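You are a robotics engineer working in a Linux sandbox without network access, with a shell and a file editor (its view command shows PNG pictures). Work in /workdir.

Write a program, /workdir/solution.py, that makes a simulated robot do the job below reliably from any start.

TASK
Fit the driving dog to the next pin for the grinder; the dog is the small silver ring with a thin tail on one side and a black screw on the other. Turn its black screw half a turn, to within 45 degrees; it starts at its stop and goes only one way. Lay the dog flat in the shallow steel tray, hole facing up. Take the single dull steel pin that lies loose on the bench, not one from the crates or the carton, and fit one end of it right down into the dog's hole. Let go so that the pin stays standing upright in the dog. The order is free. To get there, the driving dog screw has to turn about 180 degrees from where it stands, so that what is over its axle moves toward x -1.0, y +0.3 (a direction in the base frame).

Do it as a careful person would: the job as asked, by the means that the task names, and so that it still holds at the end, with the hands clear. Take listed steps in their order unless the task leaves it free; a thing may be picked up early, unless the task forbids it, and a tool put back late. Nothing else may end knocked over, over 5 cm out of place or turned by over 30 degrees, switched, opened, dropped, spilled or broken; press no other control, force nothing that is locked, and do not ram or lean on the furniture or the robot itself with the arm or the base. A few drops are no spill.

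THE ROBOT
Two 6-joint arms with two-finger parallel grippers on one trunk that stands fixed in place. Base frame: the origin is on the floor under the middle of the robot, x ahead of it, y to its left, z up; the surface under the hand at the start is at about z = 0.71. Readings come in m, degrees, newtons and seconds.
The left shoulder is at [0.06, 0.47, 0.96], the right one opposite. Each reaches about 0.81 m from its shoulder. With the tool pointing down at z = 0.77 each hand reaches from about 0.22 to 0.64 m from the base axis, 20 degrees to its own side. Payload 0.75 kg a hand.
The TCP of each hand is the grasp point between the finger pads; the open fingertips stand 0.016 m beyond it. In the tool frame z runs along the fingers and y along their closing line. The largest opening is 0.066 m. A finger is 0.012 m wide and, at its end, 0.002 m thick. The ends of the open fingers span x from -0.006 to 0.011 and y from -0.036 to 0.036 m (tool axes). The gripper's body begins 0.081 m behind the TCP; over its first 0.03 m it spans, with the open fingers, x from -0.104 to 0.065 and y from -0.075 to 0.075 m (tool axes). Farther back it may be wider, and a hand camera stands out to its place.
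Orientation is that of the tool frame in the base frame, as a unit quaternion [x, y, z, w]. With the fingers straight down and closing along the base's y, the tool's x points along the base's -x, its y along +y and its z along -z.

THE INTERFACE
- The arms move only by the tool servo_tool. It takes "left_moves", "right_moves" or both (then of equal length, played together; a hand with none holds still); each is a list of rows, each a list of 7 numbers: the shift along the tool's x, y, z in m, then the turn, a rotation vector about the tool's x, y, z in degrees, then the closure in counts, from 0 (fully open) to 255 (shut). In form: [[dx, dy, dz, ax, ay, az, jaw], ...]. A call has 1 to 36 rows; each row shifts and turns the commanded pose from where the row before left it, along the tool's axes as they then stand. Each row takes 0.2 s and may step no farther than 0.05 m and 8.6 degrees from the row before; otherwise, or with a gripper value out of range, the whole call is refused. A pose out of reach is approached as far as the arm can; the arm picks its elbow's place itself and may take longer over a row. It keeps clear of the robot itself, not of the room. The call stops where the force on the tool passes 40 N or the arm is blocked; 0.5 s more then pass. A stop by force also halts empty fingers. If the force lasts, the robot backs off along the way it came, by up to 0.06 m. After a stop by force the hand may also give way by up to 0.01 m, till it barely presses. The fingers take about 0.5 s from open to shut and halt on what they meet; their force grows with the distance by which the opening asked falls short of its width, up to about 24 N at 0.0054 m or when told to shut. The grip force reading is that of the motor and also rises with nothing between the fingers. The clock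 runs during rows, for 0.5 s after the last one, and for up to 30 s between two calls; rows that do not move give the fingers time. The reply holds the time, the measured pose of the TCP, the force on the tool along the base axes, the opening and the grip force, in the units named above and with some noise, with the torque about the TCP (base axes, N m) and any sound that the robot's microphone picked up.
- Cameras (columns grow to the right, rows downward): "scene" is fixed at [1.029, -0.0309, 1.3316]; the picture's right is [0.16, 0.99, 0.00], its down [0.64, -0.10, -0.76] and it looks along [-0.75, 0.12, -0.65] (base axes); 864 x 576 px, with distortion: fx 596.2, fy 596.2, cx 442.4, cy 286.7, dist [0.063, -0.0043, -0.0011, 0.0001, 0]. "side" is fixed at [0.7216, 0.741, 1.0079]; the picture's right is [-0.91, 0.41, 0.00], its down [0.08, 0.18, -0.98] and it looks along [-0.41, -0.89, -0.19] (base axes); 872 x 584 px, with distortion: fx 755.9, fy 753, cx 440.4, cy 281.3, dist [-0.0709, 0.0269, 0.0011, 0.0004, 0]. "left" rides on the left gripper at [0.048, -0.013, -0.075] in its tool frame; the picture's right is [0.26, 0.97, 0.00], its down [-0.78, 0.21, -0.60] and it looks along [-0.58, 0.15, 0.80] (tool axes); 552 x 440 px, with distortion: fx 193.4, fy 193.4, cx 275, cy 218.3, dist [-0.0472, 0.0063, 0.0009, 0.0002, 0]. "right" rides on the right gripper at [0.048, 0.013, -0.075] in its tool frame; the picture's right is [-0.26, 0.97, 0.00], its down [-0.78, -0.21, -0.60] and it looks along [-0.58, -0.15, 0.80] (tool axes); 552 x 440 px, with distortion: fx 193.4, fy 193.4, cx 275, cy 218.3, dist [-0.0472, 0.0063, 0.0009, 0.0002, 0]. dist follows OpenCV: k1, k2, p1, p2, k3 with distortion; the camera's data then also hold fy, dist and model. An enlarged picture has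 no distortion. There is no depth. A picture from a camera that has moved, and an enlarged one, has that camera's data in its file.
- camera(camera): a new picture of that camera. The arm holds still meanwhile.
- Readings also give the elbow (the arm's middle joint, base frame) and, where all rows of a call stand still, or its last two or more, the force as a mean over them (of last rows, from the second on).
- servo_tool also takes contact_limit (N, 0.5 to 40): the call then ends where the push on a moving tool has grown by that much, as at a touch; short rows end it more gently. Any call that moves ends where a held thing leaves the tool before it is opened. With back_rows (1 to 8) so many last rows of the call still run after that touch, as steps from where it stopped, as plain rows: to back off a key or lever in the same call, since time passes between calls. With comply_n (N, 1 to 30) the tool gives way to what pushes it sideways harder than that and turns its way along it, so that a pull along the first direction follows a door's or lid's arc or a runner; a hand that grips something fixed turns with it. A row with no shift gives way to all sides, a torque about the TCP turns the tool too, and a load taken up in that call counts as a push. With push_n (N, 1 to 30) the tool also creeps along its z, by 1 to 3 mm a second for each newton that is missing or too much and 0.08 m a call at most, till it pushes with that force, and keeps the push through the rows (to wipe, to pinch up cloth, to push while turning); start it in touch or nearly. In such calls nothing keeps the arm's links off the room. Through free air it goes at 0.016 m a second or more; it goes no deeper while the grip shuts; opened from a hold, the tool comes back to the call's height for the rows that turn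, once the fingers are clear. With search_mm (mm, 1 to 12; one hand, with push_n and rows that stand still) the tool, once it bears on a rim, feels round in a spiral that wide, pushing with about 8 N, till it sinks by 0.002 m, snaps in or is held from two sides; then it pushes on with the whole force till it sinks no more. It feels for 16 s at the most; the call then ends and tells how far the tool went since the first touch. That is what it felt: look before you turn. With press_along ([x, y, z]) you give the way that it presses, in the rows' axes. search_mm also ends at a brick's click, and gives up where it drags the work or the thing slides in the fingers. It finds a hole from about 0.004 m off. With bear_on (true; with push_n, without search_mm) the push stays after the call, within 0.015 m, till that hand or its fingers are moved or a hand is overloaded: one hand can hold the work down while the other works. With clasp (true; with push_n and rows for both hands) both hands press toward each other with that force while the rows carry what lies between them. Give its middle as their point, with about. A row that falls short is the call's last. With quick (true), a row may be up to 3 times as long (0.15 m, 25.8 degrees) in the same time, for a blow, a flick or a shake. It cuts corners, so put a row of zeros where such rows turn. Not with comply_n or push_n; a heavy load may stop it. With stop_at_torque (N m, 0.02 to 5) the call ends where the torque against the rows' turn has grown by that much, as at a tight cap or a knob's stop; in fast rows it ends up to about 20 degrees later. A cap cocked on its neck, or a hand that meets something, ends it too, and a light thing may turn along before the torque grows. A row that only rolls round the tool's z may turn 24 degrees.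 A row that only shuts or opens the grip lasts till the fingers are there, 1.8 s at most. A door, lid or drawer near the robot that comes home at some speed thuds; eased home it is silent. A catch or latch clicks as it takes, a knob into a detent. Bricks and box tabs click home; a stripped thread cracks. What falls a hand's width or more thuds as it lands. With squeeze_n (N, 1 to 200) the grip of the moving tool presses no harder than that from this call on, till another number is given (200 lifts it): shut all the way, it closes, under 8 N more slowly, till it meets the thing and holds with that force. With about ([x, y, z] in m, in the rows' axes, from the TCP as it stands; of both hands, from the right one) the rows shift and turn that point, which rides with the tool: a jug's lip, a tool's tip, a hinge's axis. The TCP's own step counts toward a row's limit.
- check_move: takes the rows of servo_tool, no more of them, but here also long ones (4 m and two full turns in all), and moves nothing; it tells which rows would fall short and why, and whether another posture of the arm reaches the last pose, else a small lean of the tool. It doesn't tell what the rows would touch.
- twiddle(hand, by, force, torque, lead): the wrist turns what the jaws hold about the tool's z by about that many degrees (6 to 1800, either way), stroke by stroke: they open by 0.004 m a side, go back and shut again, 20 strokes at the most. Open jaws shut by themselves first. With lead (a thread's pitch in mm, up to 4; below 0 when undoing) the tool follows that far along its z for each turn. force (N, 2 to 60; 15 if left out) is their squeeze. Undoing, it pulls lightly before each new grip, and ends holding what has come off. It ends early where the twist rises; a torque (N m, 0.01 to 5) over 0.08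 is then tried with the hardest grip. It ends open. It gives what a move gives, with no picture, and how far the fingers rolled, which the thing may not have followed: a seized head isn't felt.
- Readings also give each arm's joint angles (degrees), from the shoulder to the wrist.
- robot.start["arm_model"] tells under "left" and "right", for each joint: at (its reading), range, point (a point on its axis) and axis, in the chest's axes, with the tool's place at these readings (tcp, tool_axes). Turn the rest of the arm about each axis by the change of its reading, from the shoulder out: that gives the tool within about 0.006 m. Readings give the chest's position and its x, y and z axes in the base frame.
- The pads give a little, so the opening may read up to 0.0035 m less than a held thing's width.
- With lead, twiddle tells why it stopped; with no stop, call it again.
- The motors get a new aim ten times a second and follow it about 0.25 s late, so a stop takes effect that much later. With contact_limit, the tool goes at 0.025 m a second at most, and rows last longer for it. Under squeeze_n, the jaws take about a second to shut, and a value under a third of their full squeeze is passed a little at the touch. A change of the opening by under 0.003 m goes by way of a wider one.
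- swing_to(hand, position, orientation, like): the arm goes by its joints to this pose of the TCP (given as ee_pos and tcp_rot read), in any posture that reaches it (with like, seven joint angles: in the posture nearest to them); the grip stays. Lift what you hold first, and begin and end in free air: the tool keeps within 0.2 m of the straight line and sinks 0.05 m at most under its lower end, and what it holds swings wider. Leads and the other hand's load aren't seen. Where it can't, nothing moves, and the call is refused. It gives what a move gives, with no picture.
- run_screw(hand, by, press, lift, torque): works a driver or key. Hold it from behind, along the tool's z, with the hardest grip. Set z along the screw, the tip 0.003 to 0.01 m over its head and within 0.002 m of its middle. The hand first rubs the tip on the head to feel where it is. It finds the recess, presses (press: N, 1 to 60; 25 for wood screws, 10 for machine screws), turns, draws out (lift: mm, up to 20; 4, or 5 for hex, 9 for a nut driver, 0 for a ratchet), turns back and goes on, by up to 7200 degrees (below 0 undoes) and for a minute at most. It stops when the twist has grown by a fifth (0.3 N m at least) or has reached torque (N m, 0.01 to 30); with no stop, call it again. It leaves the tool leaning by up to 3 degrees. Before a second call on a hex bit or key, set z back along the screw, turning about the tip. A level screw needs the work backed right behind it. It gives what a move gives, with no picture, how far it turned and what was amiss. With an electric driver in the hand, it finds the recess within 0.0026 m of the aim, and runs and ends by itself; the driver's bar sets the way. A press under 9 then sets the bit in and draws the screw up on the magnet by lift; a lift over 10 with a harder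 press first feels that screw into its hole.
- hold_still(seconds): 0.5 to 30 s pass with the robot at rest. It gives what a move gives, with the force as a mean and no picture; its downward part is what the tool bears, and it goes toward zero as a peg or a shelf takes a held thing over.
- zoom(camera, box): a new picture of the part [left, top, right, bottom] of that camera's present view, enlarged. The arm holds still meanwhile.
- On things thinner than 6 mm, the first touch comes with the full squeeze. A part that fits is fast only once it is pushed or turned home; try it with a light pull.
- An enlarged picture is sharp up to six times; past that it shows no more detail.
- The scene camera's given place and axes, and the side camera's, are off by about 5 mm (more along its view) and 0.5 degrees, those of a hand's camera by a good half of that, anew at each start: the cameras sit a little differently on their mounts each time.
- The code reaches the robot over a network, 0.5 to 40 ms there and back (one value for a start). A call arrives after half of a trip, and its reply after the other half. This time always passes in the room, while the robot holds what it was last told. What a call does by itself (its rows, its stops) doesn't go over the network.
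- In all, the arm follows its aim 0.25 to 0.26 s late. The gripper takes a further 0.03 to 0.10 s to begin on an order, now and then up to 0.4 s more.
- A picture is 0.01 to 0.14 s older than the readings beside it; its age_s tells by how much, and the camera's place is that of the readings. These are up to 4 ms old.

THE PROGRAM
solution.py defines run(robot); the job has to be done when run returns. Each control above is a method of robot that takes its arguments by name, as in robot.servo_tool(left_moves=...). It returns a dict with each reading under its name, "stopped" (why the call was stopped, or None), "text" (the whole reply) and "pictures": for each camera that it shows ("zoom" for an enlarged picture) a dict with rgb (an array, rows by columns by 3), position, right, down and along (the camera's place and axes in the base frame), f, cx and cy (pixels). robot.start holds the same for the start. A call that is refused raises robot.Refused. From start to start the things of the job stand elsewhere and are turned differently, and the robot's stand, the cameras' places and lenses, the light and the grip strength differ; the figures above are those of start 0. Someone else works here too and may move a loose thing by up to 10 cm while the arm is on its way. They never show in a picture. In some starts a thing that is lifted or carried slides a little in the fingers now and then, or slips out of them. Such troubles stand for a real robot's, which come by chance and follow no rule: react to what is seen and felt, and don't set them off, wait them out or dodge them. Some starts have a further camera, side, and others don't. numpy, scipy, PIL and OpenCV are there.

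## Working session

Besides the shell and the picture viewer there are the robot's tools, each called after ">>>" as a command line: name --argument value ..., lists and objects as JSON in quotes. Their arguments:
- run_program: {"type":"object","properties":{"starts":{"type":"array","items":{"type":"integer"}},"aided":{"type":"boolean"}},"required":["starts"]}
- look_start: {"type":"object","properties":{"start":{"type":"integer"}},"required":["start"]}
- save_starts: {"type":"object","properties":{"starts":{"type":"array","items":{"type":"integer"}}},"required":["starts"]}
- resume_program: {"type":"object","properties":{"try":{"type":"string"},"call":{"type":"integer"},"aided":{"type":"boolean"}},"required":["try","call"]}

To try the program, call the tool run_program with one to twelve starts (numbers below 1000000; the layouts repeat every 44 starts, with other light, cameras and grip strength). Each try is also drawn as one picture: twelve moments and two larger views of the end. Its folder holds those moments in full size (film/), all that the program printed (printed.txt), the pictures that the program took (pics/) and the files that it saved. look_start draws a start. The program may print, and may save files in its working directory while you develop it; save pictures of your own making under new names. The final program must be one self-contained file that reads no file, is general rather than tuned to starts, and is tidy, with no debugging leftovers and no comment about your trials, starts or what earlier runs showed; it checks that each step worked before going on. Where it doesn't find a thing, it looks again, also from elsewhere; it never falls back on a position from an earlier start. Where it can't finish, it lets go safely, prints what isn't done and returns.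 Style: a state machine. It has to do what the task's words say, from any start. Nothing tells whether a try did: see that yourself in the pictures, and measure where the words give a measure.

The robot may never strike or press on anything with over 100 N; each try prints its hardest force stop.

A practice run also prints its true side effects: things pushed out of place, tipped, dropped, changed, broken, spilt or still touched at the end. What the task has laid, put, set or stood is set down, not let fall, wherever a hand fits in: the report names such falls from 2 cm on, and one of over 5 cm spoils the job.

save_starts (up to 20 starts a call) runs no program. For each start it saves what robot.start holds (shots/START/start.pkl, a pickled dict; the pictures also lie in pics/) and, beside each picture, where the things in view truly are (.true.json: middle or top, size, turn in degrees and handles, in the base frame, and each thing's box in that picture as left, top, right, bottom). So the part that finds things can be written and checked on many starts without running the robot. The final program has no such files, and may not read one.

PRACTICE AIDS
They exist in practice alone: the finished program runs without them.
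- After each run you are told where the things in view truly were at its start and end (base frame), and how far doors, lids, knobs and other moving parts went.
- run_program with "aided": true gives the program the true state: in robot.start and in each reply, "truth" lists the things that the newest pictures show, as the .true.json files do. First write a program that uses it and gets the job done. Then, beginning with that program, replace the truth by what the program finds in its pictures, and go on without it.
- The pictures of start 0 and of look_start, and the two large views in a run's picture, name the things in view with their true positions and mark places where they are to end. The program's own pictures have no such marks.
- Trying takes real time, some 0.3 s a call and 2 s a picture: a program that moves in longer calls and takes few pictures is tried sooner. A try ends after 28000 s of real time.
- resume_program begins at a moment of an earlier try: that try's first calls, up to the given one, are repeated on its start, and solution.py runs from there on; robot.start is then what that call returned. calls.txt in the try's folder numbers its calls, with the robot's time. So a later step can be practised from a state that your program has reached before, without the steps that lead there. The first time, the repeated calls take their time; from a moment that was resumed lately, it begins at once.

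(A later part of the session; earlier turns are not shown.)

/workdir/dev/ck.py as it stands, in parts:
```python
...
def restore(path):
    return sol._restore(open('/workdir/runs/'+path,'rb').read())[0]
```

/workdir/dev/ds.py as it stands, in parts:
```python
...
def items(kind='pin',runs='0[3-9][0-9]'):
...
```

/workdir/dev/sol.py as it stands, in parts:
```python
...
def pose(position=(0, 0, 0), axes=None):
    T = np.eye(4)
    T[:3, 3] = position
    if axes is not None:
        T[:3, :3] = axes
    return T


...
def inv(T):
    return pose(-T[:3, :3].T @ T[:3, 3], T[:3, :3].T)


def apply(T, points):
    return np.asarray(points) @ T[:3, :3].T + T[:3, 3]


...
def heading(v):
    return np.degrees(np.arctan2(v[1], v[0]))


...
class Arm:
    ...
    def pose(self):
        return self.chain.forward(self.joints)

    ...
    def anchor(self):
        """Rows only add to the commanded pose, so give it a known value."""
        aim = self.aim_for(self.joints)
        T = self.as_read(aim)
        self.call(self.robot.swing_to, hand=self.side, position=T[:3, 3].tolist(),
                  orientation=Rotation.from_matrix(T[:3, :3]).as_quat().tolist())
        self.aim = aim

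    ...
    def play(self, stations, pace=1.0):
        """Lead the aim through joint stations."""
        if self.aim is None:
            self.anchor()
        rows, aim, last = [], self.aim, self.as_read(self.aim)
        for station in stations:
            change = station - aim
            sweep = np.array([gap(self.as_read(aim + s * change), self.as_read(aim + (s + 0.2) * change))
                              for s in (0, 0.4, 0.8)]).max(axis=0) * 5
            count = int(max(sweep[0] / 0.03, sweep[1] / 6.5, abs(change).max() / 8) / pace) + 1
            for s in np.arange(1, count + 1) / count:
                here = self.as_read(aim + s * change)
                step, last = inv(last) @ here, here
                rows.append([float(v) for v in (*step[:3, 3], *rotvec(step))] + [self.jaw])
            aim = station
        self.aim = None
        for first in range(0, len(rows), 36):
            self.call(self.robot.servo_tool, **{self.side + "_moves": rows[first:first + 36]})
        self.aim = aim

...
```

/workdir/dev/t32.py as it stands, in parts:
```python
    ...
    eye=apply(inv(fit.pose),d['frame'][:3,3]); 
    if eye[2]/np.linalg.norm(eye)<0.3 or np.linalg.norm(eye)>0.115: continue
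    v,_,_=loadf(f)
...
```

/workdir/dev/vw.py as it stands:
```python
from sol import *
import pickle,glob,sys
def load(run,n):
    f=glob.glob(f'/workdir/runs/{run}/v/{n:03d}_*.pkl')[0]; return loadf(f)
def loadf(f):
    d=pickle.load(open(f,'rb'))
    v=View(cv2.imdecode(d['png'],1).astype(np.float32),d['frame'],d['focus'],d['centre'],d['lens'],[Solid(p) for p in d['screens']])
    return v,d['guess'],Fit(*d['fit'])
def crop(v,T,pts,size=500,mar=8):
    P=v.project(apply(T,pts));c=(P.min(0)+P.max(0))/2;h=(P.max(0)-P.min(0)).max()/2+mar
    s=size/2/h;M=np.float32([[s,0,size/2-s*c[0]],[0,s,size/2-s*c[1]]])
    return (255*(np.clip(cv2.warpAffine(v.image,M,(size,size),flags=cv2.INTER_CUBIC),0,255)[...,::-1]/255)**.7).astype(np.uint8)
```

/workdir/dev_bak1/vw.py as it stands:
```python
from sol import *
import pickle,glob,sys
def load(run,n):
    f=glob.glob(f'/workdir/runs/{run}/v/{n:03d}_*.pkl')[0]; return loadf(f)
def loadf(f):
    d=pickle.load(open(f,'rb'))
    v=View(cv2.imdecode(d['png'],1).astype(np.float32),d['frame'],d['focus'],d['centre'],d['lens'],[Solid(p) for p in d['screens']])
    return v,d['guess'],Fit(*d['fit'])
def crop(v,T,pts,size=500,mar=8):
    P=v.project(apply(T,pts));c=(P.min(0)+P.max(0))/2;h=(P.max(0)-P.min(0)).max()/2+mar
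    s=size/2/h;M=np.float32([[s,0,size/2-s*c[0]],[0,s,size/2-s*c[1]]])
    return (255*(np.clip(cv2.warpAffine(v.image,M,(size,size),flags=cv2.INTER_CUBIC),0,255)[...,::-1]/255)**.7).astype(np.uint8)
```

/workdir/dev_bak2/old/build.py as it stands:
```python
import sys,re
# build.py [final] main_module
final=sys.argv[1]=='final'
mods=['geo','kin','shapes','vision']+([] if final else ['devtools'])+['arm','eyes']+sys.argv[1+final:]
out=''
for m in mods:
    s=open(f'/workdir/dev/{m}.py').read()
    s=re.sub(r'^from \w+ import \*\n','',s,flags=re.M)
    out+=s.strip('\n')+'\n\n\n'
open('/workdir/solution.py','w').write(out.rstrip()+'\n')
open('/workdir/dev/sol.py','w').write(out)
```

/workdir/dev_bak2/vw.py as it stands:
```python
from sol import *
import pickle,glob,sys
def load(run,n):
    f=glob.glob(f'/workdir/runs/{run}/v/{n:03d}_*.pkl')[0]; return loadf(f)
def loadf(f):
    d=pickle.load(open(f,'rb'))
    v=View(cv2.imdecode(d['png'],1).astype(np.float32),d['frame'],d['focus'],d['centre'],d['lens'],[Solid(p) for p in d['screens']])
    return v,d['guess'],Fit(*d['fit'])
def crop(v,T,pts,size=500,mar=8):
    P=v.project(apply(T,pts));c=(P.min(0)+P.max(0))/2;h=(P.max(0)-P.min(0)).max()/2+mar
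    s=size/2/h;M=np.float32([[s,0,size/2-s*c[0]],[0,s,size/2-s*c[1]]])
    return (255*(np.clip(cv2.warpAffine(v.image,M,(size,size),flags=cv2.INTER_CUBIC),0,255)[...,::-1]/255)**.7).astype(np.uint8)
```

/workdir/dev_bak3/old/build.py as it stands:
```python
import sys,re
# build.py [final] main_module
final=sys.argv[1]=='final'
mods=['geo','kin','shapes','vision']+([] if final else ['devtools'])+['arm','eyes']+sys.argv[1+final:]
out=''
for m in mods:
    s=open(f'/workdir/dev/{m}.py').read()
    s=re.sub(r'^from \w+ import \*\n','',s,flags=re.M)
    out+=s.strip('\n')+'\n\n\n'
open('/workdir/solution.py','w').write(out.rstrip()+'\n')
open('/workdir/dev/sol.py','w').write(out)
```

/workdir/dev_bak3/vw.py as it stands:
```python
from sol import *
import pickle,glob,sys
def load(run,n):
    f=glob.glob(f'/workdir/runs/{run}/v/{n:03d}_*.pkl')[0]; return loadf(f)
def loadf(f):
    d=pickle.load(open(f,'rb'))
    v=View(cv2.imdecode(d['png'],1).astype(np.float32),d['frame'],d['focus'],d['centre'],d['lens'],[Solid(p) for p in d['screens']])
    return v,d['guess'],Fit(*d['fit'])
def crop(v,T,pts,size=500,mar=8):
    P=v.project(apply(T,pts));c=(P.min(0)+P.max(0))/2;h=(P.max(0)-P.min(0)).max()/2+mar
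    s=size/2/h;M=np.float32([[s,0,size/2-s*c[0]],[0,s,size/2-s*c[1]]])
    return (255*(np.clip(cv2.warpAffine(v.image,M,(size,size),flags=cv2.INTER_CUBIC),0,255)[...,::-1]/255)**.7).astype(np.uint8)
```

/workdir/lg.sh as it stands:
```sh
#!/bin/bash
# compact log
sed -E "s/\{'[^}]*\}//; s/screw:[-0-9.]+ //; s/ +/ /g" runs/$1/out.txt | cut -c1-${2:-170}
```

View /tmp/a.png

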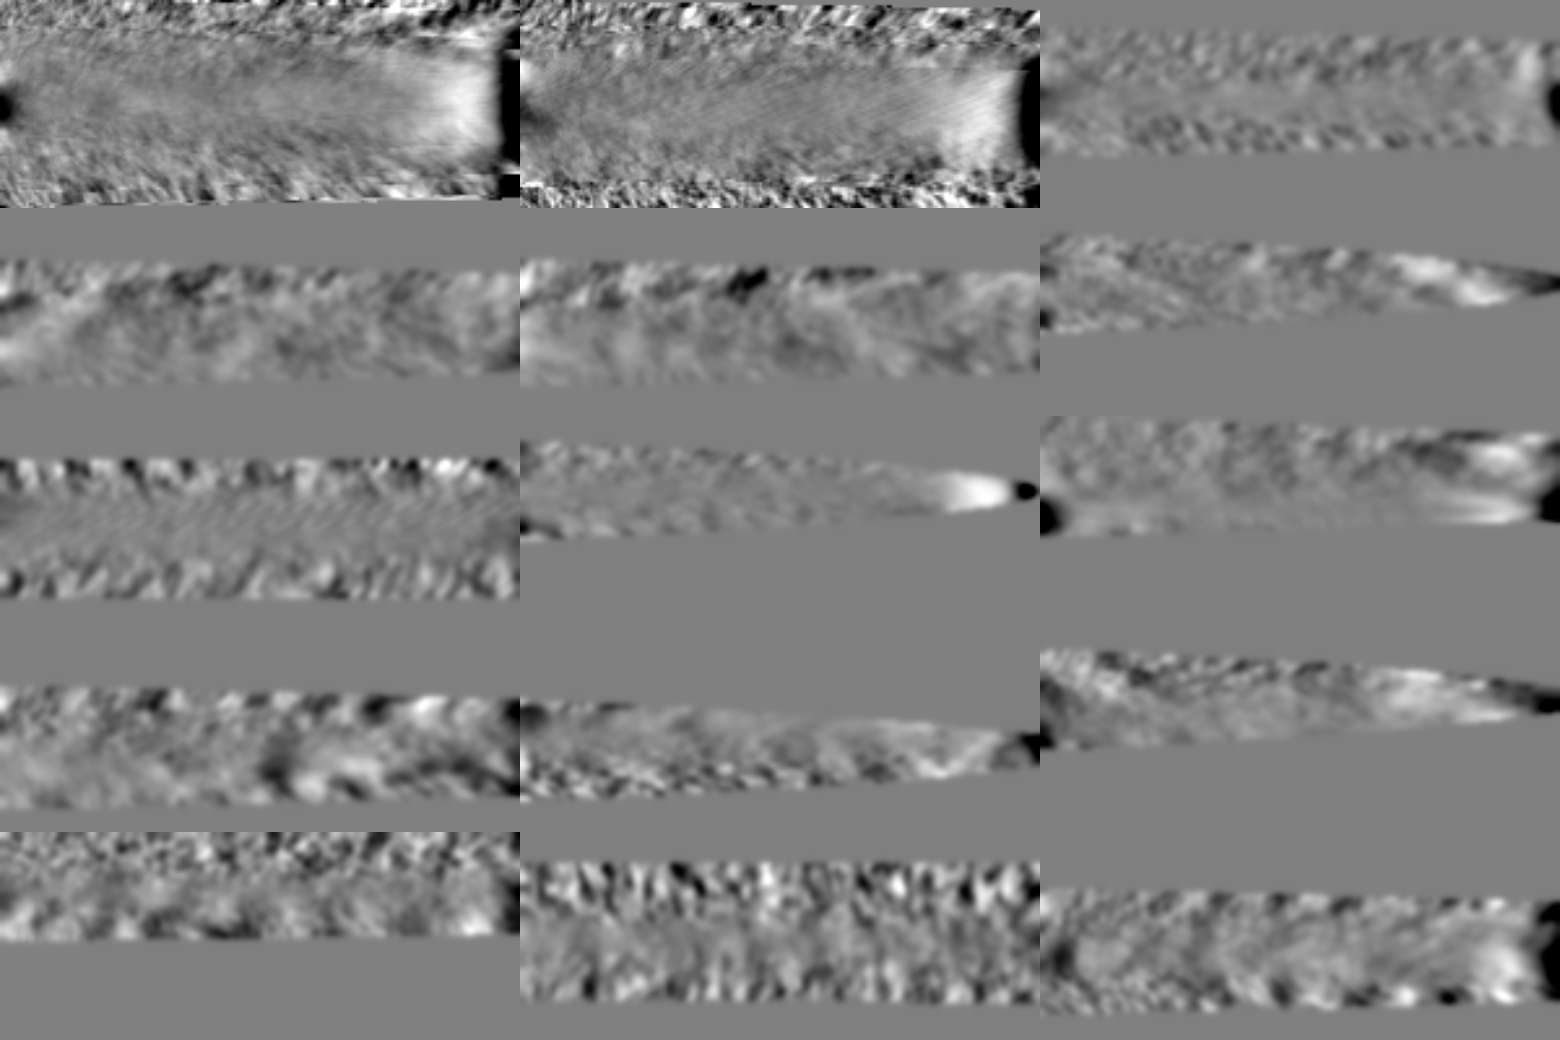

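```bash
cd /workdir/dev; cat > t33.py <<'EOF'
from vw import *
from itertools import combinations
out=pickle.load(open('/tmp/tails.pkl','rb'))
it=[]
for f,r,W,s,im in out:
    d=pickle.load(open(f,'rb')); eye=apply(inv(d['fit'][0]),d['frame'][:3,3])
    it.append((f.split('/')[3],cv2.GaussianBlur(r,(0,0),2)[:,20:150],W[:,20:150]>0,eye))
res={'same run, same view':[], 'same run, other view':[], 'other run':[]}
for a,b in combinations(it,2):
    m=a[2]&b[2]
    if m.sum()<2000: continue
    c=np.corrcoef(a[1][m],b[1][m])[0,1]
    if a[0]==b[0]: res['same run, same view' if np.linalg.norm(a[3]-b[3])<0.004 else 'same run, other view'].append(c)
    elif a[0][4:]!=b[0][4:]: res['other run'].append(c)
for k,v in res.items(): print(k,len(v),np.round(np.percentile(v,[10,50,90]),2) if v else '')
EOF
sed -i 's/np.linalg.norm(eye)>0.115/np.linalg.norm(eye)>0.14/' t32.py; python3 t32.py; python3 t33.py
```

```text
245 [nan nan nan]
0.010764276477776868 nan nan
same run, same view 328 [-0.12  0.06  0.31]
same run, other view 361 [-0.13  0.02  0.16]
other run 27049 [-0.14  0.    0.15]/workdir/dev/t32.py:14: RuntimeWarning: invalid value encountered in scalar divide
  out.append((f,r,W,np.sqrt((r*r*W).sum()/W.sum()),im))
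/workdir/dev/t32.py:22: RuntimeWarning: invalid value encountered in cast
  tiles=[cv2.resize(np.clip(128+t*1500,0,255).astype(np.uint8),(520,208)) for t in tiles]
```

```bash
cd /workdir; for r in 025_start7 036_start0 038_start10 046_start34; do echo "## $r"; ./lg.sh $r 230 | grep -B4 -A3 "left the" | grep -v "sight\|candidate"; done; grep -n "" runs/047_start42/calls.txt | sed -n '20,200p' | awk '{printf "%s:%s ", $1,$4}' | sed -E 's/[0-9]+:([0-9]+):/\1/g; s/servo_tool/s/g; s/swing_to/w/g; s/zoom/z/g'
```

```text
## 025_start7
 at [-0.33 0.31 -0.8 0.05 -0.01 -0.05]
 [15] right dog q=0.77 seen=0.93 off [-0. -0.7 0.2 -0. -0.2 -0.2]
== CHOOSE t=58 [0.066, 0.033] dog:[0.367, 0.064, 0.752],y-19.0,t0,0.745 pin:[0.382, -0.183, 0.716],y44.0,t0,0.71
== OFFER_SCREW t=58 [0.066, 0.033] dog:[0.367, 0.064, 0.752],y-19.0,t0,0.745 pin:[0.382, -0.183, 0.716],y44.0,t0,0.71
SETBACK the right arm was stopped: stopped in row 36 (right hand): the held thing left the tool; the commanded pose is now the measured one
== RECOVER t=67 [0.066, 0.0] dog:[0.352, 0.008, 0.717],y48.0,t180,0.71 pin:[0.382, -0.183, 0.716],y44.0,t0,0.71
== SURVEY t=73 [0.066, 0.066] dog:[0.352, 0.008, 0.717],y48.0,t180,0.71 pin:[0.382, -0.183, 0.716],y44.0,t0,0.71
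--
== LAY_DOG t=158 [0.066, 0.0328] dog:[0.36, -0.015, 0.755],y88.0,t155,0.734 pin:[0.382, -0.183, 0.716],y44.0,t0,0.71
 travel left [10. 5. 85. 0. 85. 0.] miss [ 0.09 0.4 -0.19 0.09 0.31 -0.2 ]
 [26] right dog q=0.72 seen=0.91 off [-0. 0.2 -0. 0. 0.1 -0.3]
 berth [-52.5 0. -15. ] -45.00000000000001
SETBACK the right arm was stopped: stopped in row 14 (right hand): the held thing left the tool; the commanded pose is now the measured one
== RECOVER t=174 [0.066, 0.0] dog:[0.409, -0.039, 0.717],y71.0,t180,0.71 pin:[0.382, -0.183, 0.716],y44.0,t0,0.71
== SURVEY t=180 [0.066, 0.066] dog:[0.409, -0.039, 0.717],y71.0,t180,0.71 pin:[0.382, -0.183, 0.716],y44.0,t0,0.71
## 036_start0
== GRIP c=14 t=34 [0.066, 0.066] dog:[0.337, 0.018, 0.717],y73.0,t0,0.71 pin:[0.289, -0.187, 0.716],y-151.0,t0,0.71
 [10] left dog q=0.75 seen=1.00 off [-0. 0.2 0.3 -0.3 -0.2 -0.1]
 at [ 0.45 -0.22 0.05 -0.08 0.1 0.22]
SETBACK the left arm was stopped: stopped in row 8 (left hand): the held thing left the tool; the commanded pose is now the measured one
== RECOVER c=22 t=49 [0.0, 0.066] dog:[0.338, 0.019, 0.717],y77.0,t0,0.71 pin:[0.289, -0.187, 0.716],y-151.0,t0,0.71
== SURVEY c=26 t=54 [0.066, 0.066] dog:[0.338, 0.019, 0.717],y77.0,t0,0.71 pin:[0.289, -0.187, 0.716],y-151.0,t0,0.71
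## 038_start10
 at [ 0.61 0.37 -0.22 0.13 -0.01 0.03]
 [10] right dog q=0.75 seen=0.94 off [ 0. -0.9 0.4 -0.4 0.2 -0. ]
== CHOOSE c=21 t=43 [0.0659, 0.0331] dog:[0.268, 0.034, 0.759],y76.0,t1,0.752 pin:[0.429, -0.178, 0.716],y-4.0,t0,0.71
== OFFER_SCREW c=21 t=43 [0.0659, 0.0331] dog:[0.268, 0.034, 0.759],y76.0,t1,0.752 pin:[0.429, -0.178, 0.716],y-4.0,t0,0.71
SETBACK OFFER_SCREW the right arm was stopped: stopped in row 16 (right hand): the held thing left the tool; the commanded pose is now the measured one
== RECOVER c=23 t=48 [0.0659, 0.0] dog:[0.317, 0.006, 0.717],y36.0,t180,0.71 pin:[0.429, -0.178, 0.716],y-4.0,t0,0.71
== SURVEY c=27 t=54 [0.0659, 0.0659] dog:[0.317, 0.006, 0.717],y36.0,t180,0.71 pin:[0.429, -0.178, 0.716],y-4.0,t0,0.71
## 046_start34
== LAY_DOG c=56 t=131 [0.066, 0.0328] dog:[0.424, -0.083, 0.756],y110.0,t25,0.735 pin:[0.345, -0.134, 0.716],y158.0,t0,0.71
 travel left [10. 5. 85. 0. 85. 0.] miss [-0.12 -0.07 -0.03 0.09 0.16 -0.4 ]
 [16] right dog q=0.70 seen=0.93 off [ 0. -0.1 -0. 0.1 0.1 0.5]
 berth [-35. 0. -15.] -45.00000000000001
SETBACK LAY_DOG the right arm was stopped: stopped in row 12 (right hand): the held thing left the tool; the commanded pose is now the measured one
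== RECOVER c=62 t=147 [0.066, 0.0] dog:[0.339, -0.089, 0.717],y69.0,t0,0.71 pin:[0.344, -0.135, 0.716],y159.0,t0,0.71
== SURVEY c=66 t=153 [0.066, 0.066] dog:[0.339, -0.089, 0.717],y69.0,t0,0.71 pin:[0.344, -0.135, 0.716],y159.0,t0,0.71
20s 21w 22s 23s 24s 25camera 26z 27w 28s 29z 30s 31s 32s 33z 34s 35s 36s 37w 38s 39s 40s 41camera 42z 43w 44s 45z 46s 47s 48z 49s 50s 51s 52z 53w 54s 55z 56w 57s 58z 59s 60s 61z 62s 63s 64s 65s 66s 67z 68s 69s 70s 71s 72z 73s 74s 75s 76s 77s 78s 79s 80s 81s 82s 83s 84s 85w 86s 87s 88z 89w 90s 91z 92s 93z 94s 95z 96s 97s 98s 99s 100z 101w 102s 103s 104z 105s 106s 107z 108s 109s 110s 111s 112z 113w 114s 115s 116w 117s 118z 119z 120z 121z 122s 123z 124z 125z 126s 127z 128z 129z 130s 131s 132s 133s 134s 135s 136s 137s 138s 139s 140s 141s 142s 143s 144s 145z 146z 147z 148s 149s 150s 151z 152z 153z 154w 155s 156w 157s 
```

View /workdir/runs/047_start42/film.png

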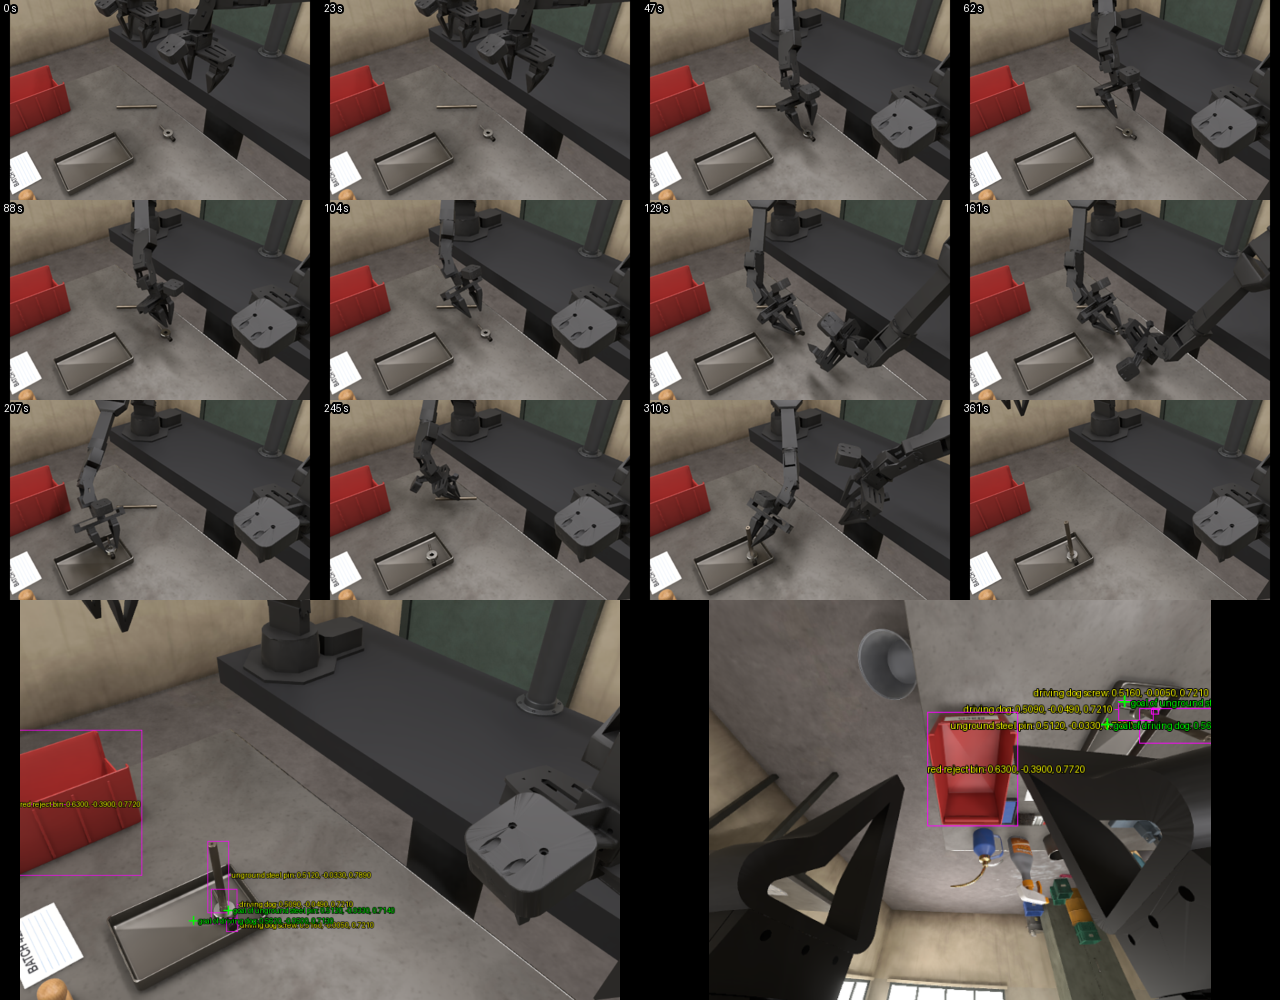

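```bash
cd /workdir/dev; cat ck.py; ls ../runs/038_start10/ck ../runs/046_start34/ck | grep RECOV; python3 - <<'EOF'
from ck import *
for f in ('038_start10/ck/0023_RECOVER.pkl','046_start34/ck/0062_RECOVER.pkl'):
    try:
        r=restore(f); job=r[0] if isinstance(r,tuple) else r
        a=job.holder; T=a.held
        print(f,(1000*T[:3,3]).round(),'yaw',round(heading(T[:3,0])),'pitch',np.degrees(np.arcsin(T[2,0])).round(),'roll',np.degrees(np.arcsin(T[2,1])).round(),'tool z',a.pose[:3,2].round(2),'tool y',a.pose[:3,1].round(2), 'dog in tool',(1000*a.grasp[:3,3]).round(1))
    except Exception as e: print(f,repr(e))
EOF
```

```text
import sol
from sol import *
class R:
    Refused=KeyError; start={}
sol._dev['robot']=R()
def restore(path):
    return sol._restore(open('/workdir/runs/'+path,'rb').read())[0]
0023_RECOVER.pkl
0062_RECOVER.pkl
038_start10/ck/0023_RECOVER.pkl [360.   1. 760.] yaw 90 pitch 25.0 roll 0.0 tool z [-0.32  0.83 -0.46] tool y [-0.87 -0.45 -0.21] dog in tool [ 5.4 -0.3 11.3]
046_start34/ck/0062_RECOVER.pkl [480. -86. 777.] yaw 95 pitch 13.0 roll 5.0 tool z [-0.13  0.66 -0.74] tool y [-0.99 -0.09  0.09] dog in tool [ 3.9 -0.2 12.5]
```

```bash
cd /workdir/dev; python3 build.py
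```

```text
(no output)
```

>>> run_program --starts '[88,89,90,91,92,93,94,95,96,97,98,99]'

```text
start 88: the program ran to its end; ended at 315 s after 124 calls; force stops 0; side effects: none; picture: runs/048_start88/film.png
truly, at the start (base frame, m): driving dog screw middle [0.35, 0.061, 0.717], turned to 0.0 degrees (shut 0.0, open 450.0); driving dog middle [0.337, 0.018, 0.717], turned 73.0 degrees; steel tray top [0.58, 0.113, 0.713], turned -35.0 degrees; unground steel pin middle [0.289, -0.187, 0.716], turned -151.0 degrees; driving dog bore top [0.342, 0.034, 0.71], turned 53.0 degrees; tool drawer middle [0.415, -0.15, 0.607], slid to 0.0 (shut 0.0, open 0.3); steel tray middle [0.58, 0.113, 0.722], turned -35.0 degrees; rubber stamp middle [0.75, -0.07, 0.749], turned 90.0 degrees; supplies drawer middle [0.415, 0.35, 0.607], slid to 0.0 (shut 0.0, open 0.3); index card middle [0.74, -0.21, 0.711], turned -90.0 degrees; red reject bin middle [0.63, -0.44, 0.772], turned -90.0 degrees
truly, at the end (base frame, m): driving dog screw middle [0.552, 0.085, 0.721], turned to 181.3 degrees (shut 0.0, open 450.0); driving dog middle [0.536, 0.128, 0.721], turned -69.0 degrees; steel tray top [0.58, 0.113, 0.713], turned -35.0 degrees; unground steel pin middle [0.542, 0.112, 0.789], turned 39.0 degrees; driving dog bore top [0.542, 0.112, 0.714], turned -89.0 degrees; red reject bin middle [0.63, -0.44, 0.772], turned -90.0 degrees; grey pin crate middle [0.668, 0.689, 0.858], turned 97.0 degrees; ground steel pin middle [0.673, 0.697, 0.832], turned 7.0 degrees; ground steel pin middle [0.67, 0.709, 0.832], turned 7.0 degrees; ground steel pin middle [0.668, 0.721, 0.832], turned -173.0 degrees
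truly, parts that move: driving dog screw turns from 0 (shut) to 450 (open) degrees: 0 at the start, 0 to 181.3 on the way, 181.3 at the end; tool drawer slides from 0 (shut) to 300 (open) mm: 0 at the start, 0 to 0 on the way, 0 at the end; supplies drawer slides from 0 (shut) to 300 (open) mm: 0 at the start, 0 to 0 on the way, 0 at the end; screw tip slides from 0 (shut) to 1 (open) mm: 0.5 at the start, 0.5 to 0.5 on the way, 0.5 at the end; comparator plunger slides from 0 (shut) to 5 (open) mm: -0 at the start, -0 to -0 on the way, -0 at the end; comparator arm turns from 0 (shut) to 100 (open) degrees: 100 at the start, 100 to 100 on the way, 100 at the end
Done: the screw is turned by 180 degrees and the pin stands in the dog, in the tray.

start 89: the program ran to its end; ended at 306 s after 124 calls; force stops 0; side effects: none; picture: runs/048_start89/film.png
truly, at the start (base frame, m): driving dog screw middle [0.475, -0.082, 0.717], turned to 0.0 degrees (shut 0.0, open 450.0); driving dog middle [0.483, -0.126, 0.717], turned 100.0 degrees; steel tray top [0.621, -0.311, 0.713], turned -39.0 degrees; unground steel pin middle [0.382, -0.31, 0.716], turned -135.0 degrees; driving dog bore top [0.48, -0.11, 0.71], turned 80.0 degrees; red reject bin middle [0.417, -0.615, 0.772], turned -135.0 degrees; steel tray middle [0.621, -0.311, 0.722], turned -39.0 degrees; tool drawer middle [0.47, -0.259, 0.607], slid to 0.0 (shut 0.0, open 0.3)
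truly, at the end (base frame, m): driving dog screw middle [0.59, -0.251, 0.721], turned to 181.3 degrees (shut 0.0, open 450.0); driving dog middle [0.578, -0.294, 0.721], turned 74.0 degrees; steel tray top [0.621, -0.31, 0.713], turned -39.0 degrees; unground steel pin middle [0.583, -0.279, 0.789], turned -173.0 degrees; driving dog bore top [0.582, -0.278, 0.714], turned 54.0 degrees; red reject bin middle [0.417, -0.615, 0.772], turned -135.0 degrees; steel tray middle [0.621, -0.31, 0.722], turned -39.0 degrees; index card middle [0.657, -0.53, 0.711], turned -135.0 degrees; rubber stamp middle [0.764, -0.439, 0.749], turned 45.0 degrees
truly, parts that move: driving dog screw turns from 0 (shut) to 450 (open) degrees: 0 at the start, 0 to 181.3 on the way, 181.3 at the end; tool drawer slides from 0 (shut) to 300 (open) mm: 0 at the start, 0 to 0 on the way, 0 at the end; supplies drawer slides from 0 (shut) to 300 (open) mm: 0 at the start, 0 to 0 on the way, 0 at the end; screw tip slides from 0 (shut) to 1 (open) mm: 0.5 at the start, 0.5 to 0.5 on the way, 0.5 at the end
Done: the screw is turned by 180 degrees and the pin stands in the dog, in the tray.

start 90: the program ran to its end; ended at 408 s after 173 calls; force stops 0; side effects: none; picture: runs/048_start90/film.png
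truly, at the start (base frame, m): driving dog screw middle [0.375, 0.104, 0.717], turned to 0.0 degrees (shut 0.0, open 450.0); driving dog middle [0.406, 0.136, 0.717], turned -134.0 degrees; steel tray top [0.631, 0.21, 0.713], turned -139.0 degrees; unground steel pin middle [0.485, -0.083, 0.716], turned 18.0 degrees; driving dog bore top [0.395, 0.124, 0.71], turned -154.0 degrees; steel tray middle [0.631, 0.21, 0.722], turned -139.0 degrees; tool drawer middle [0.515, -0.05, 0.607], slid to 0.0 (shut 0.0, open 0.3); supplies drawer middle [0.515, 0.45, 0.607], slid to 0.0 (shut 0.0, open 0.3)
truly, at the end (base frame, m): driving dog screw middle [0.602, 0.143, 0.721], turned to 181.2 degrees (shut 0.0, open 450.0); driving dog middle [0.586, 0.185, 0.721], turned -69.0 degrees; steel tray top [0.631, 0.21, 0.713], turned -139.0 degrees; unground steel pin middle [0.592, 0.17, 0.789], turned 95.0 degrees; driving dog bore top [0.592, 0.17, 0.714], turned -89.0 degrees; red reject bin middle [0.73, -0.34, 0.772], turned -90.0 degrees; steel tray middle [0.631, 0.21, 0.722], turned -139.0 degrees
truly, parts that move: driving dog screw turns from 0 (shut) to 450 (open) degrees: 0 at the start, 0 to 181.2 on the way, 181.2 at the end; tool drawer slides from 0 (shut) to 300 (open) mm: 0 at the start, 0 to 0 on the way, 0 at the end; supplies drawer slides from 0 (shut) to 300 (open) mm: 0 at the start, 0 to 0 on the way, 0 at the end; screw tip slides from 0 (shut) to 1 (open) mm: 0.5 at the start, 0.5 to 0.5 on the way, 0.5 at the end; comparator arm turns from 0 (shut) to 100 (open) degrees: 100 at the start, 100 to 100 on the way, 100 at the end
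GRIP: the dog doesn't show where it was
Done: the screw is turned by 180 degrees and the pin stands in the dog, in the tray.

start 91: the program ran to its end; ended at 377 s after 158 calls; force stops 0; side effects: none; picture: runs/048_start91/film.png
truly, at the start (base frame, m): driving dog screw middle [0.369, 0.038, 0.717], turned to 0.0 degrees (shut 0.0, open 450.0); driving dog middle [0.398, 0.072, 0.717], turned -132.0 degrees; steel tray top [0.6, 0.252, 0.713], turned -152.0 degrees; unground steel pin middle [0.603, -0.071, 0.716], turned 170.0 degrees; driving dog bore top [0.387, 0.059, 0.71], turned -152.0 degrees; steel tray middle [0.6, 0.252, 0.722], turned -152.0 degrees; spare driving dog middle [0.493, 0.097, 0.591], turned -135.0 degrees; flat screwdriver middle [0.601, -0.049, 0.599], turned 132.0 degrees; supplies drawer middle [0.259, 0.399, 0.607], slid to 0.0 (shut 0.0, open 0.3); tool drawer middle [0.612, 0.046, 0.607], slid to 0.0 (shut 0.0, open 0.3)
truly, at the end (base frame, m): driving dog screw middle [0.625, 0.26, 0.721], turned to 181.3 degrees (shut 0.0, open 450.0); driving dog middle [0.582, 0.247, 0.721], turned 17.0 degrees; steel tray top [0.6, 0.252, 0.713], turned -152.0 degrees; unground steel pin middle [0.598, 0.252, 0.789], turned -104.0 degrees; driving dog bore top [0.598, 0.252, 0.714], turned -3.0 degrees; comparator plunger middle [0.729, 0.559, 0.879], slid to -0.0 (shut 0.0, open 0.005); steel tray middle [0.6, 0.252, 0.722], turned -152.0 degrees; comparator arm middle [0.771, 0.601, 0.867], turned to 100.0 degrees (shut 0.0, open 100.0)
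truly, parts that move: driving dog screw turns from 0 (shut) to 450 (open) degrees: 0 at the start, 0 to 181.3 on the way, 181.3 at the end; supplies drawer slides from 0 (shut) to 300 (open) mm: 0 at the start, 0 to 0 on the way, 0 at the end; tool drawer slides from 0 (shut) to 300 (open) mm: 0 at the start, 0 to 0 on the way, 0 at the end; screw tip slides from 0 (shut) to 1 (open) mm: 0.5 at the start, 0.5 to 0.5 on the way, 0.5 at the end; comparator plunger slides from 0 (shut) to 5 (open) mm: -0 at the start, -0 to -0 on the way, -0 at the end; comparator arm turns from 0 (shut) to 100 (open) degrees: 100 at the start, 100 to 100 on the way, 100 at the end
Done: the screw is turned by 180 degrees and the pin stands in the dog, in the tray.

start 92: the program ran to its end; ended at 321 s after 127 calls; force stops 0; side effects: none; picture: runs/048_start92/film.png
truly, at the start (base frame, m): driving dog screw middle [0.312, -0.046, 0.717], turned to 0.0 degrees (shut 0.0, open 450.0); driving dog middle [0.312, -0.002, 0.717], turned -89.0 degrees; steel tray top [0.556, -0.002, 0.713], turned -171.0 degrees; unground steel pin middle [0.368, -0.128, 0.716], turned -36.0 degrees; driving dog bore top [0.312, -0.018, 0.71], turned -109.0 degrees; steel tray middle [0.556, -0.002, 0.722], turned -171.0 degrees; tool drawer middle [0.415, -0.15, 0.607], slid to 0.0 (shut 0.0, open 0.3); red reject bin middle [0.63, -0.44, 0.772], turned -90.0 degrees; supplies drawer middle [0.415, 0.35, 0.607], slid to 0.0 (shut 0.0, open 0.3); rubber stamp middle [0.75, -0.07, 0.749], turned 90.0 degrees
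truly, at the end (base frame, m): driving dog screw middle [0.544, -0.027, 0.721], turned to 181.5 degrees (shut 0.0, open 450.0); driving dog middle [0.508, 0.001, 0.721], turned -37.0 degrees; steel tray top [0.556, -0.002, 0.713], turned -171.0 degrees; unground steel pin middle [0.521, -0.009, 0.789], turned 69.0 degrees; driving dog bore top [0.521, -0.009, 0.714], turned -57.0 degrees; red reject bin middle [0.63, -0.44, 0.772], turned -90.0 degrees; grey pin crate middle [0.668, 0.689, 0.858], turned 97.0 degrees; ground steel pin middle [0.673, 0.697, 0.832], turned 7.0 degrees; ground steel pin middle [0.673, 0.691, 0.822], turned -173.0 degrees; ground steel pin middle [0.671, 0.709, 0.832], turned 7.0 degrees
truly, parts that move: driving dog screw turns from 0 (shut) to 450 (open) degrees: 0 at the start, 0 to 181.5 on the way, 181.5 at the end; tool drawer slides from 0 (shut) to 300 (open) mm: 0 at the start, 0 to 0 on the way, 0 at the end; supplies drawer slides from 0 (shut) to 300 (open) mm: 0 at the start, 0 to 0 on the way, 0 at the end; screw tip slides from 0 (shut) to 1 (open) mm: 0.5 at the start, 0.5 to 0.5 on the way, 0.5 at the end; comparator plunger slides from 0 (shut) to 5 (open) mm: -0 at the start, -0 to -0 on the way, -0 at the end; comparator arm turns from 0 (shut) to 100 (open) degrees: 100 at the start, 100 to 100 on the way, 100 at the end; comparator needle turns from -140 (shut) to 140 (open) degrees: -135 at the start, -135 to -135 on the way, -135 at the end
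Done: the screw is turned by 180 degrees and the pin stands in the dog, in the tray.

start 93: the program ran to its end; ended at 318 s after 123 calls; force stops 0; side effects: none; picture: runs/048_start93/film.png
truly, at the start (base frame, m): driving dog screw middle [0.287, 0.026, 0.717], turned to 0.0 degrees (shut 0.0, open 450.0); driving dog middle [0.282, -0.018, 0.717], turned 84.0 degrees; steel tray top [0.569, -0.139, 0.713], turned -141.0 degrees; unground steel pin middle [0.344, -0.149, 0.716], turned -119.0 degrees; driving dog bore top [0.284, -0.002, 0.71], turned 64.0 degrees; steel tray middle [0.569, -0.139, 0.722], turned -141.0 degrees; tool drawer middle [0.415, -0.2, 0.607], slid to 0.0 (shut 0.0, open 0.3); rubber stamp middle [0.75, -0.12, 0.749], turned 90.0 degrees; supplies drawer middle [0.415, 0.3, 0.607], slid to 0.0 (shut 0.0, open 0.3); index card middle [0.74, -0.26, 0.711], turned -90.0 degrees; red reject bin middle [0.63, -0.49, 0.772], turned -90.0 degrees
truly, at the end (base frame, m): driving dog screw middle [0.574, -0.157, 0.721], turned to 181.4 degrees (shut 0.0, open 450.0); driving dog middle [0.529, -0.157, 0.721], turned -1.0 degrees; steel tray top [0.569, -0.139, 0.713], turned -141.0 degrees; unground steel pin middle [0.545, -0.157, 0.789], turned -52.0 degrees; driving dog bore top [0.546, -0.157, 0.714], turned -21.0 degrees; red reject bin middle [0.63, -0.49, 0.772], turned -90.0 degrees; grey pin crate middle [0.668, 0.639, 0.858], turned 97.0 degrees; lower grey crate middle [0.668, 0.639, 0.761], turned 97.0 degrees; steel tray middle [0.569, -0.139, 0.722], turned -141.0 degrees
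truly, parts that move: driving dog screw turns from 0 (shut) to 450 (open) degrees: 0 at the start, 0 to 181.4 on the way, 181.4 at the end; tool drawer slides from 0 (shut) to 300 (open) mm: 0 at the start, 0 to 0 on the way, 0 at the end; supplies drawer slides from 0 (shut) to 300 (open) mm: 0 at the start, 0 to 0 on the way, 0 at the end; screw tip slides from 0 (shut) to 1 (open) mm: 0.5 at the start, 0.5 to 0.5 on the way, 0.5 at the end; comparator arm turns from 0 (shut) to 100 (open) degrees: 100 at the start, 100 to 100 on the way, 100 at the end
Done: the screw is turned by 180 degrees and the pin stands in the dog, in the tray.

start 94: the program ran to its end; ended at 329 s after 135 calls; force stops 0; side effects: none; picture: runs/048_start94/film.png
truly, at the start (base frame, m): driving dog screw middle [0.301, -0.137, 0.717], turned to 0.0 degrees (shut 0.0, open 450.0); driving dog middle [0.311, -0.093, 0.717], turned -102.0 degrees; steel tray top [0.542, -0.025, 0.713], turned 130.0 degrees; unground steel pin middle [0.331, -0.262, 0.716], turned 59.0 degrees; driving dog bore top [0.307, -0.109, 0.71], turned -122.0 degrees; red reject bin middle [0.63, -0.44, 0.772], turned -90.0 degrees; steel tray middle [0.542, -0.025, 0.722], turned 130.0 degrees; tool drawer middle [0.415, -0.15, 0.607], slid to 0.0 (shut 0.0, open 0.3)
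truly, at the end (base frame, m): driving dog screw middle [0.511, -0.04, 0.721], turned to 180.5 degrees (shut 0.0, open 450.0); driving dog middle [0.494, 0.002, 0.721], turned -67.0 degrees; steel tray top [0.542, -0.025, 0.713], turned 130.0 degrees; unground steel pin middle [0.5, -0.013, 0.789], turned 154.0 degrees; driving dog bore top [0.5, -0.013, 0.714], turned -87.0 degrees; red reject bin middle [0.63, -0.44, 0.772], turned -90.0 degrees; grey pin crate middle [0.668, 0.689, 0.858], turned 97.0 degrees
truly, parts that move: driving dog screw turns from 0 (shut) to 450 (open) degrees: 0 at the start, 0 to 180.5 on the way, 180.5 at the end; tool drawer slides from 0 (shut) to 300 (open) mm: 0 at the start, 0 to 0 on the way, 0 at the end; screw tip slides from 0 (shut) to 1 (open) mm: 0.5 at the start, 0.5 to 0.5 on the way, 0.5 at the end; supplies drawer slides from 0 (shut) to 300 (open) mm: 0 at the start, 0 to 0 on the way, 0 at the end
Done: the screw is turned by 180 degrees and the pin stands in the dog, in the tray.

start 95: the program ran to its end; ended at 339 s after 144 calls; force stops 0; side effects: dog tipped; picture: runs/048_start95/film.png
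truly, at the start (base frame, m): driving dog screw middle [0.418, 0.019, 0.717], turned to 0.0 degrees (shut 0.0, open 450.0); driving dog middle [0.386, -0.013, 0.717], turned 45.0 degrees; steel tray top [0.596, 0.0, 0.713], turned -107.0 degrees; unground steel pin middle [0.382, -0.183, 0.716], turned 44.0 degrees; driving dog bore top [0.398, -0.001, 0.71], turned 25.0 degrees; steel tray middle [0.596, 0.0, 0.722], turned -107.0 degrees; red reject bin middle [0.63, -0.39, 0.772], turned -90.0 degrees
truly, at the end (base frame, m): driving dog screw middle [0.594, -0.029, 0.721], turned to 180.7 degrees (shut 0.0, open 450.0); driving dog middle [0.555, -0.052, 0.721], turned 31.0 degrees; steel tray top [0.596, 0.0, 0.713], turned -107.0 degrees; unground steel pin middle [0.569, -0.044, 0.789], turned 109.0 degrees; driving dog bore top [0.569, -0.044, 0.728], turned 51.0 degrees; red reject bin middle [0.63, -0.39, 0.772], turned -90.0 degrees
truly, parts that move: driving dog screw turns from 0 (shut) to 450 (open) degrees: 0 at the start, 0 to 180.7 on the way, 180.7 at the end; supplies drawer slides from 0 (shut) to 300 (open) mm: 0 at the start, 0 to 0 on the way, 0 at the end; screw tip slides from 0 (shut) to 1 (open) mm: 0.5 at the start, 0.5 to 0.5 on the way, 0.5 at the end; comparator arm turns from 0 (shut) to 100 (open) degrees: 100 at the start, 100 to 100 on the way, 100 at the end; degreaser spray bottle trigger turns from 0 (shut) to 20 (open) degrees: -0 at the start, -0 to -0 on the way, -0 at the end
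GRIP: the right arm was stopped: stopped in row 8 (right hand): the held thing left the tool; the commanded pose is now the measured one
Done: the screw is turned by 180 degrees and the pin stands in the dog, in the tray.

start 96: the program ran to its end; ended at 365 s after 145 calls; force stops 0; side effects: none; picture: runs/048_start96/film.png
truly, at the start (base frame, m): driving dog screw middle [0.36, 0.081, 0.717], turned to 0.0 degrees (shut 0.0, open 450.0); driving dog middle [0.364, 0.126, 0.717], turned -96.0 degrees; steel tray top [0.604, 0.175, 0.713], turned 155.0 degrees; unground steel pin middle [0.486, -0.025, 0.716], turned -135.0 degrees; driving dog bore top [0.363, 0.11, 0.71], turned -116.0 degrees; steel tray middle [0.604, 0.175, 0.722], turned 155.0 degrees; hex key set middle [0.375, 0.106, 0.598], turned 135.0 degrees; tool drawer middle [0.541, 0.116, 0.607], slid to 0.0 (shut 0.0, open 0.3)
truly, at the end (base frame, m): driving dog screw middle [0.585, 0.163, 0.721], turned to 180.8 degrees (shut 0.0, open 450.0); driving dog middle [0.566, 0.204, 0.721], turned -66.0 degrees; steel tray top [0.604, 0.175, 0.713], turned 155.0 degrees; unground steel pin middle [0.573, 0.189, 0.789], turned -178.0 degrees; driving dog bore top [0.573, 0.189, 0.714], turned -86.0 degrees; comparator arm middle [0.7, 0.672, 0.867], turned to 100.0 degrees (shut 0.0, open 100.0); rubber stamp middle [0.721, 0.41, 0.749], turned 135.0 degrees; steel tray middle [0.604, 0.175, 0.722], turned 155.0 degrees
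truly, parts that move: driving dog screw turns from 0 (shut) to 450 (open) degrees: 0 at the start, 0 to 180.8 on the way, 180.8 at the end; tool drawer slides from 0 (shut) to 300 (open) mm: 0 at the start, 0 to 0 on the way, 0 at the end; supplies drawer slides from 0 (shut) to 300 (open) mm: 0 at the start, 0 to 0 on the way, 0 at the end; screw tip slides from 0 (shut) to 1 (open) mm: 0.5 at the start, 0.5 to 0.5 on the way, 0.5 at the end; comparator arm turns from 0 (shut) to 100 (open) degrees: 100 at the start, 100 to 100 on the way, 100 at the end
Done: the screw is turned by 180 degrees and the pin stands in the dog, in the tray.

start 97: the program ran to its end; ended at 1824 s after 793 calls; force stops 0; side effects: dog tipped; dog doesn't lie flat; driving dog was let fall 3 cm into its place; picture: runs/048_start97/film.png
truly, at the start (base frame, m): driving dog screw middle [0.402, 0.004, 0.717], turned to 0.0 degrees (shut 0.0, open 450.0); driving dog middle [0.443, 0.021, 0.717], turned -157.0 degrees; steel tray top [0.642, 0.212, 0.713], turned -136.0 degrees; unground steel pin middle [0.593, -0.116, 0.716], turned -75.0 degrees; driving dog bore top [0.428, 0.015, 0.71], turned -177.0 degrees; hex key set middle [0.445, 0.035, 0.598], turned 135.0 degrees; flat screwdriver middle [0.601, -0.049, 0.599], turned 132.0 degrees; masking tape middle [0.262, 0.247, 0.596], turned 135.0 degrees; tool drawer middle [0.612, 0.046, 0.607], slid to 0.0 (shut 0.0, open 0.3); steel tray middle [0.642, 0.212, 0.722], turned -136.0 degrees
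truly, at the end (base frame, m): driving dog screw middle [0.462, 0.031, 0.718], turned to 181.6 degrees (shut 0.0, open 450.0); driving dog middle [0.478, 0.07, 0.732], turned -112.0 degrees; steel tray top [0.642, 0.212, 0.713], turned -136.0 degrees; unground steel pin middle [0.593, -0.116, 0.716], turned -75.0 degrees; driving dog bore top [0.479, 0.053, 0.727], turned -112.0 degrees; comparator arm middle [0.771, 0.601, 0.867], turned to 100.0 degrees (shut 0.0, open 100.0); steel tray middle [0.642, 0.212, 0.722], turned -136.0 degrees
truly, parts that move: driving dog screw turns from 0 (shut) to 450 (open) degrees: 0 at the start, 0 to 181.6 on the way, 181.6 at the end; tool drawer slides from 0 (shut) to 300 (open) mm: 0 at the start, 0 to 0 on the way, 0 at the end; supplies drawer slides from 0 (shut) to 300 (open) mm: 0 at the start, 0 to 0 on the way, 0 at the end; screw tip slides from 0 (shut) to 1 (open) mm: 0.5 at the start, 0.5 to 0.5 on the way, 0.5 at the end; comparator arm turns from 0 (shut) to 100 (open) degrees: 100 at the start, 100 to 100 on the way, 100 at the end; comparator plunger slides from 0 (shut) to 5 (open) mm: -0 at the start, -0 to -0 on the way, -0 at the end
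LAY_DOG: the left arm was stopped: stopped in row 14 (left hand): the held thing left the tool; the commanded pose is now the measured one
SURVEY: not found: dog
SURVEY: not found: dog
SURVEY: not found: dog
SURVEY: not found: dog
SURVEY: not found: dog
SURVEY: not found: dog
SURVEY: not found: dog
SURVEY: not found: dog
Stopped. Not done: laying the dog in the tray, standing the pin in the dog

start 98: the program ran to its end; ended at 322 s after 126 calls; force stops 0; side effects: none; picture: runs/048_start98/film.png
truly, at the start (base frame, m): driving dog screw middle [0.278, 0.078, 0.717], turned to 0.0 degrees (shut 0.0, open 450.0); driving dog middle [0.267, 0.034, 0.717], turned 76.0 degrees; steel tray top [0.519, 0.03, 0.713], turned 91.0 degrees; unground steel pin middle [0.429, -0.178, 0.716], turned -4.0 degrees; driving dog bore top [0.271, 0.05, 0.71], turned 56.0 degrees; steel tray middle [0.519, 0.03, 0.722], turned 91.0 degrees; tool drawer middle [0.415, -0.15, 0.607], slid to 0.0 (shut 0.0, open 0.3)
truly, at the end (base frame, m): driving dog screw middle [0.541, 0.014, 0.721], turned to 181.3 degrees (shut 0.0, open 450.0); driving dog middle [0.506, -0.014, 0.721], turned 38.0 degrees; steel tray top [0.519, 0.03, 0.713], turned 91.0 degrees; unground steel pin middle [0.519, -0.004, 0.789], turned -170.0 degrees; driving dog bore top [0.519, -0.004, 0.714], turned 18.0 degrees; red reject bin middle [0.63, -0.44, 0.772], turned -90.0 degrees; grey pin crate middle [0.668, 0.689, 0.858], turned 97.0 degrees; ground steel pin middle [0.676, 0.666, 0.822], turned -173.0 degrees; ground steel pin middle [0.672, 0.678, 0.822], turned -173.0 degrees; ground steel pin middle [0.673, 0.697, 0.832], turned 7.0 degrees; ground steel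 pin middle [0.673, 0.691, 0.822], turned -173.0 degrees
truly, parts that move: driving dog screw turns from 0 (shut) to 450 (open) degrees: 0 at the start, 0 to 181.3 on the way, 181.3 at the end; tool drawer slides from 0 (shut) to 300 (open) mm: 0 at the start, 0 to 0 on the way, 0 at the end; screw tip slides from 0 (shut) to 1 (open) mm: 0.5 at the start, 0.5 to 0.5 on the way, 0.5 at the end; comparator plunger slides from 0 (shut) to 5 (open) mm: -0 at the start, -0 to -0 on the way, -0 at the end; comparator arm turns from 0 (shut) to 100 (open) degrees: 100 at the start, 100 to 100 on the way, 100 at the end
Done: the screw is turned by 180 degrees and the pin stands in the dog, in the tray.

start 99: the program ran to its end; ended at 327 s after 131 calls; force stops 0; side effects: none; picture: runs/048_start99/film.png
truly, at the start (base frame, m): driving dog screw middle [0.423, -0.123, 0.717], turned to 0.0 degrees (shut 0.0, open 450.0); driving dog middle [0.379, -0.125, 0.717], turned 2.0 degrees; steel tray top [0.537, -0.06, 0.713], turned -172.0 degrees; unground steel pin middle [0.325, -0.25, 0.716], turned 32.0 degrees; driving dog bore top [0.395, -0.124, 0.71], turned -18.0 degrees; red reject bin middle [0.68, -0.44, 0.772], turned -90.0 degrees; steel tray middle [0.537, -0.06, 0.722], turned -172.0 degrees; tool drawer middle [0.465, -0.15, 0.607], slid to 0.0 (shut 0.0, open 0.3); index card middle [0.79, -0.21, 0.711], turned -90.0 degrees
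truly, at the end (base frame, m): driving dog screw middle [0.534, -0.081, 0.721], turned to 180.6 degrees (shut 0.0, open 450.0); driving dog middle [0.49, -0.072, 0.721], turned -13.0 degrees; steel tray top [0.537, -0.06, 0.713], turned -172.0 degrees; unground steel pin middle [0.506, -0.075, 0.789], turned -129.0 degrees; driving dog bore top [0.506, -0.075, 0.714], turned -33.0 degrees; red reject bin middle [0.68, -0.44, 0.772], turned -90.0 degrees; grey pin crate middle [0.718, 0.689, 0.858], turned 97.0 degrees; supplies drawer middle [0.465, 0.35, 0.607], slid to 0.0 (shut 0.0, open 0.3)
truly, parts that move: driving dog screw turns from 0 (shut) to 450 (open) degrees: 0 at the start, 0 to 180.6 on the way, 180.6 at the end; tool drawer slides from 0 (shut) to 300 (open) mm: 0 at the start, 0 to 0 on the way, 0 at the end; supplies drawer slides from 0 (shut) to 300 (open) mm: 0 at the start, 0 to 0 on the way, 0 at the end; screw tip slides from 0 (shut) to 1 (open) mm: 0.5 at the start, 0.5 to 0.5 on the way, 0.5 at the end
Done: the screw is turned by 180 degrees and the pin stands in the dog, in the tray.
```

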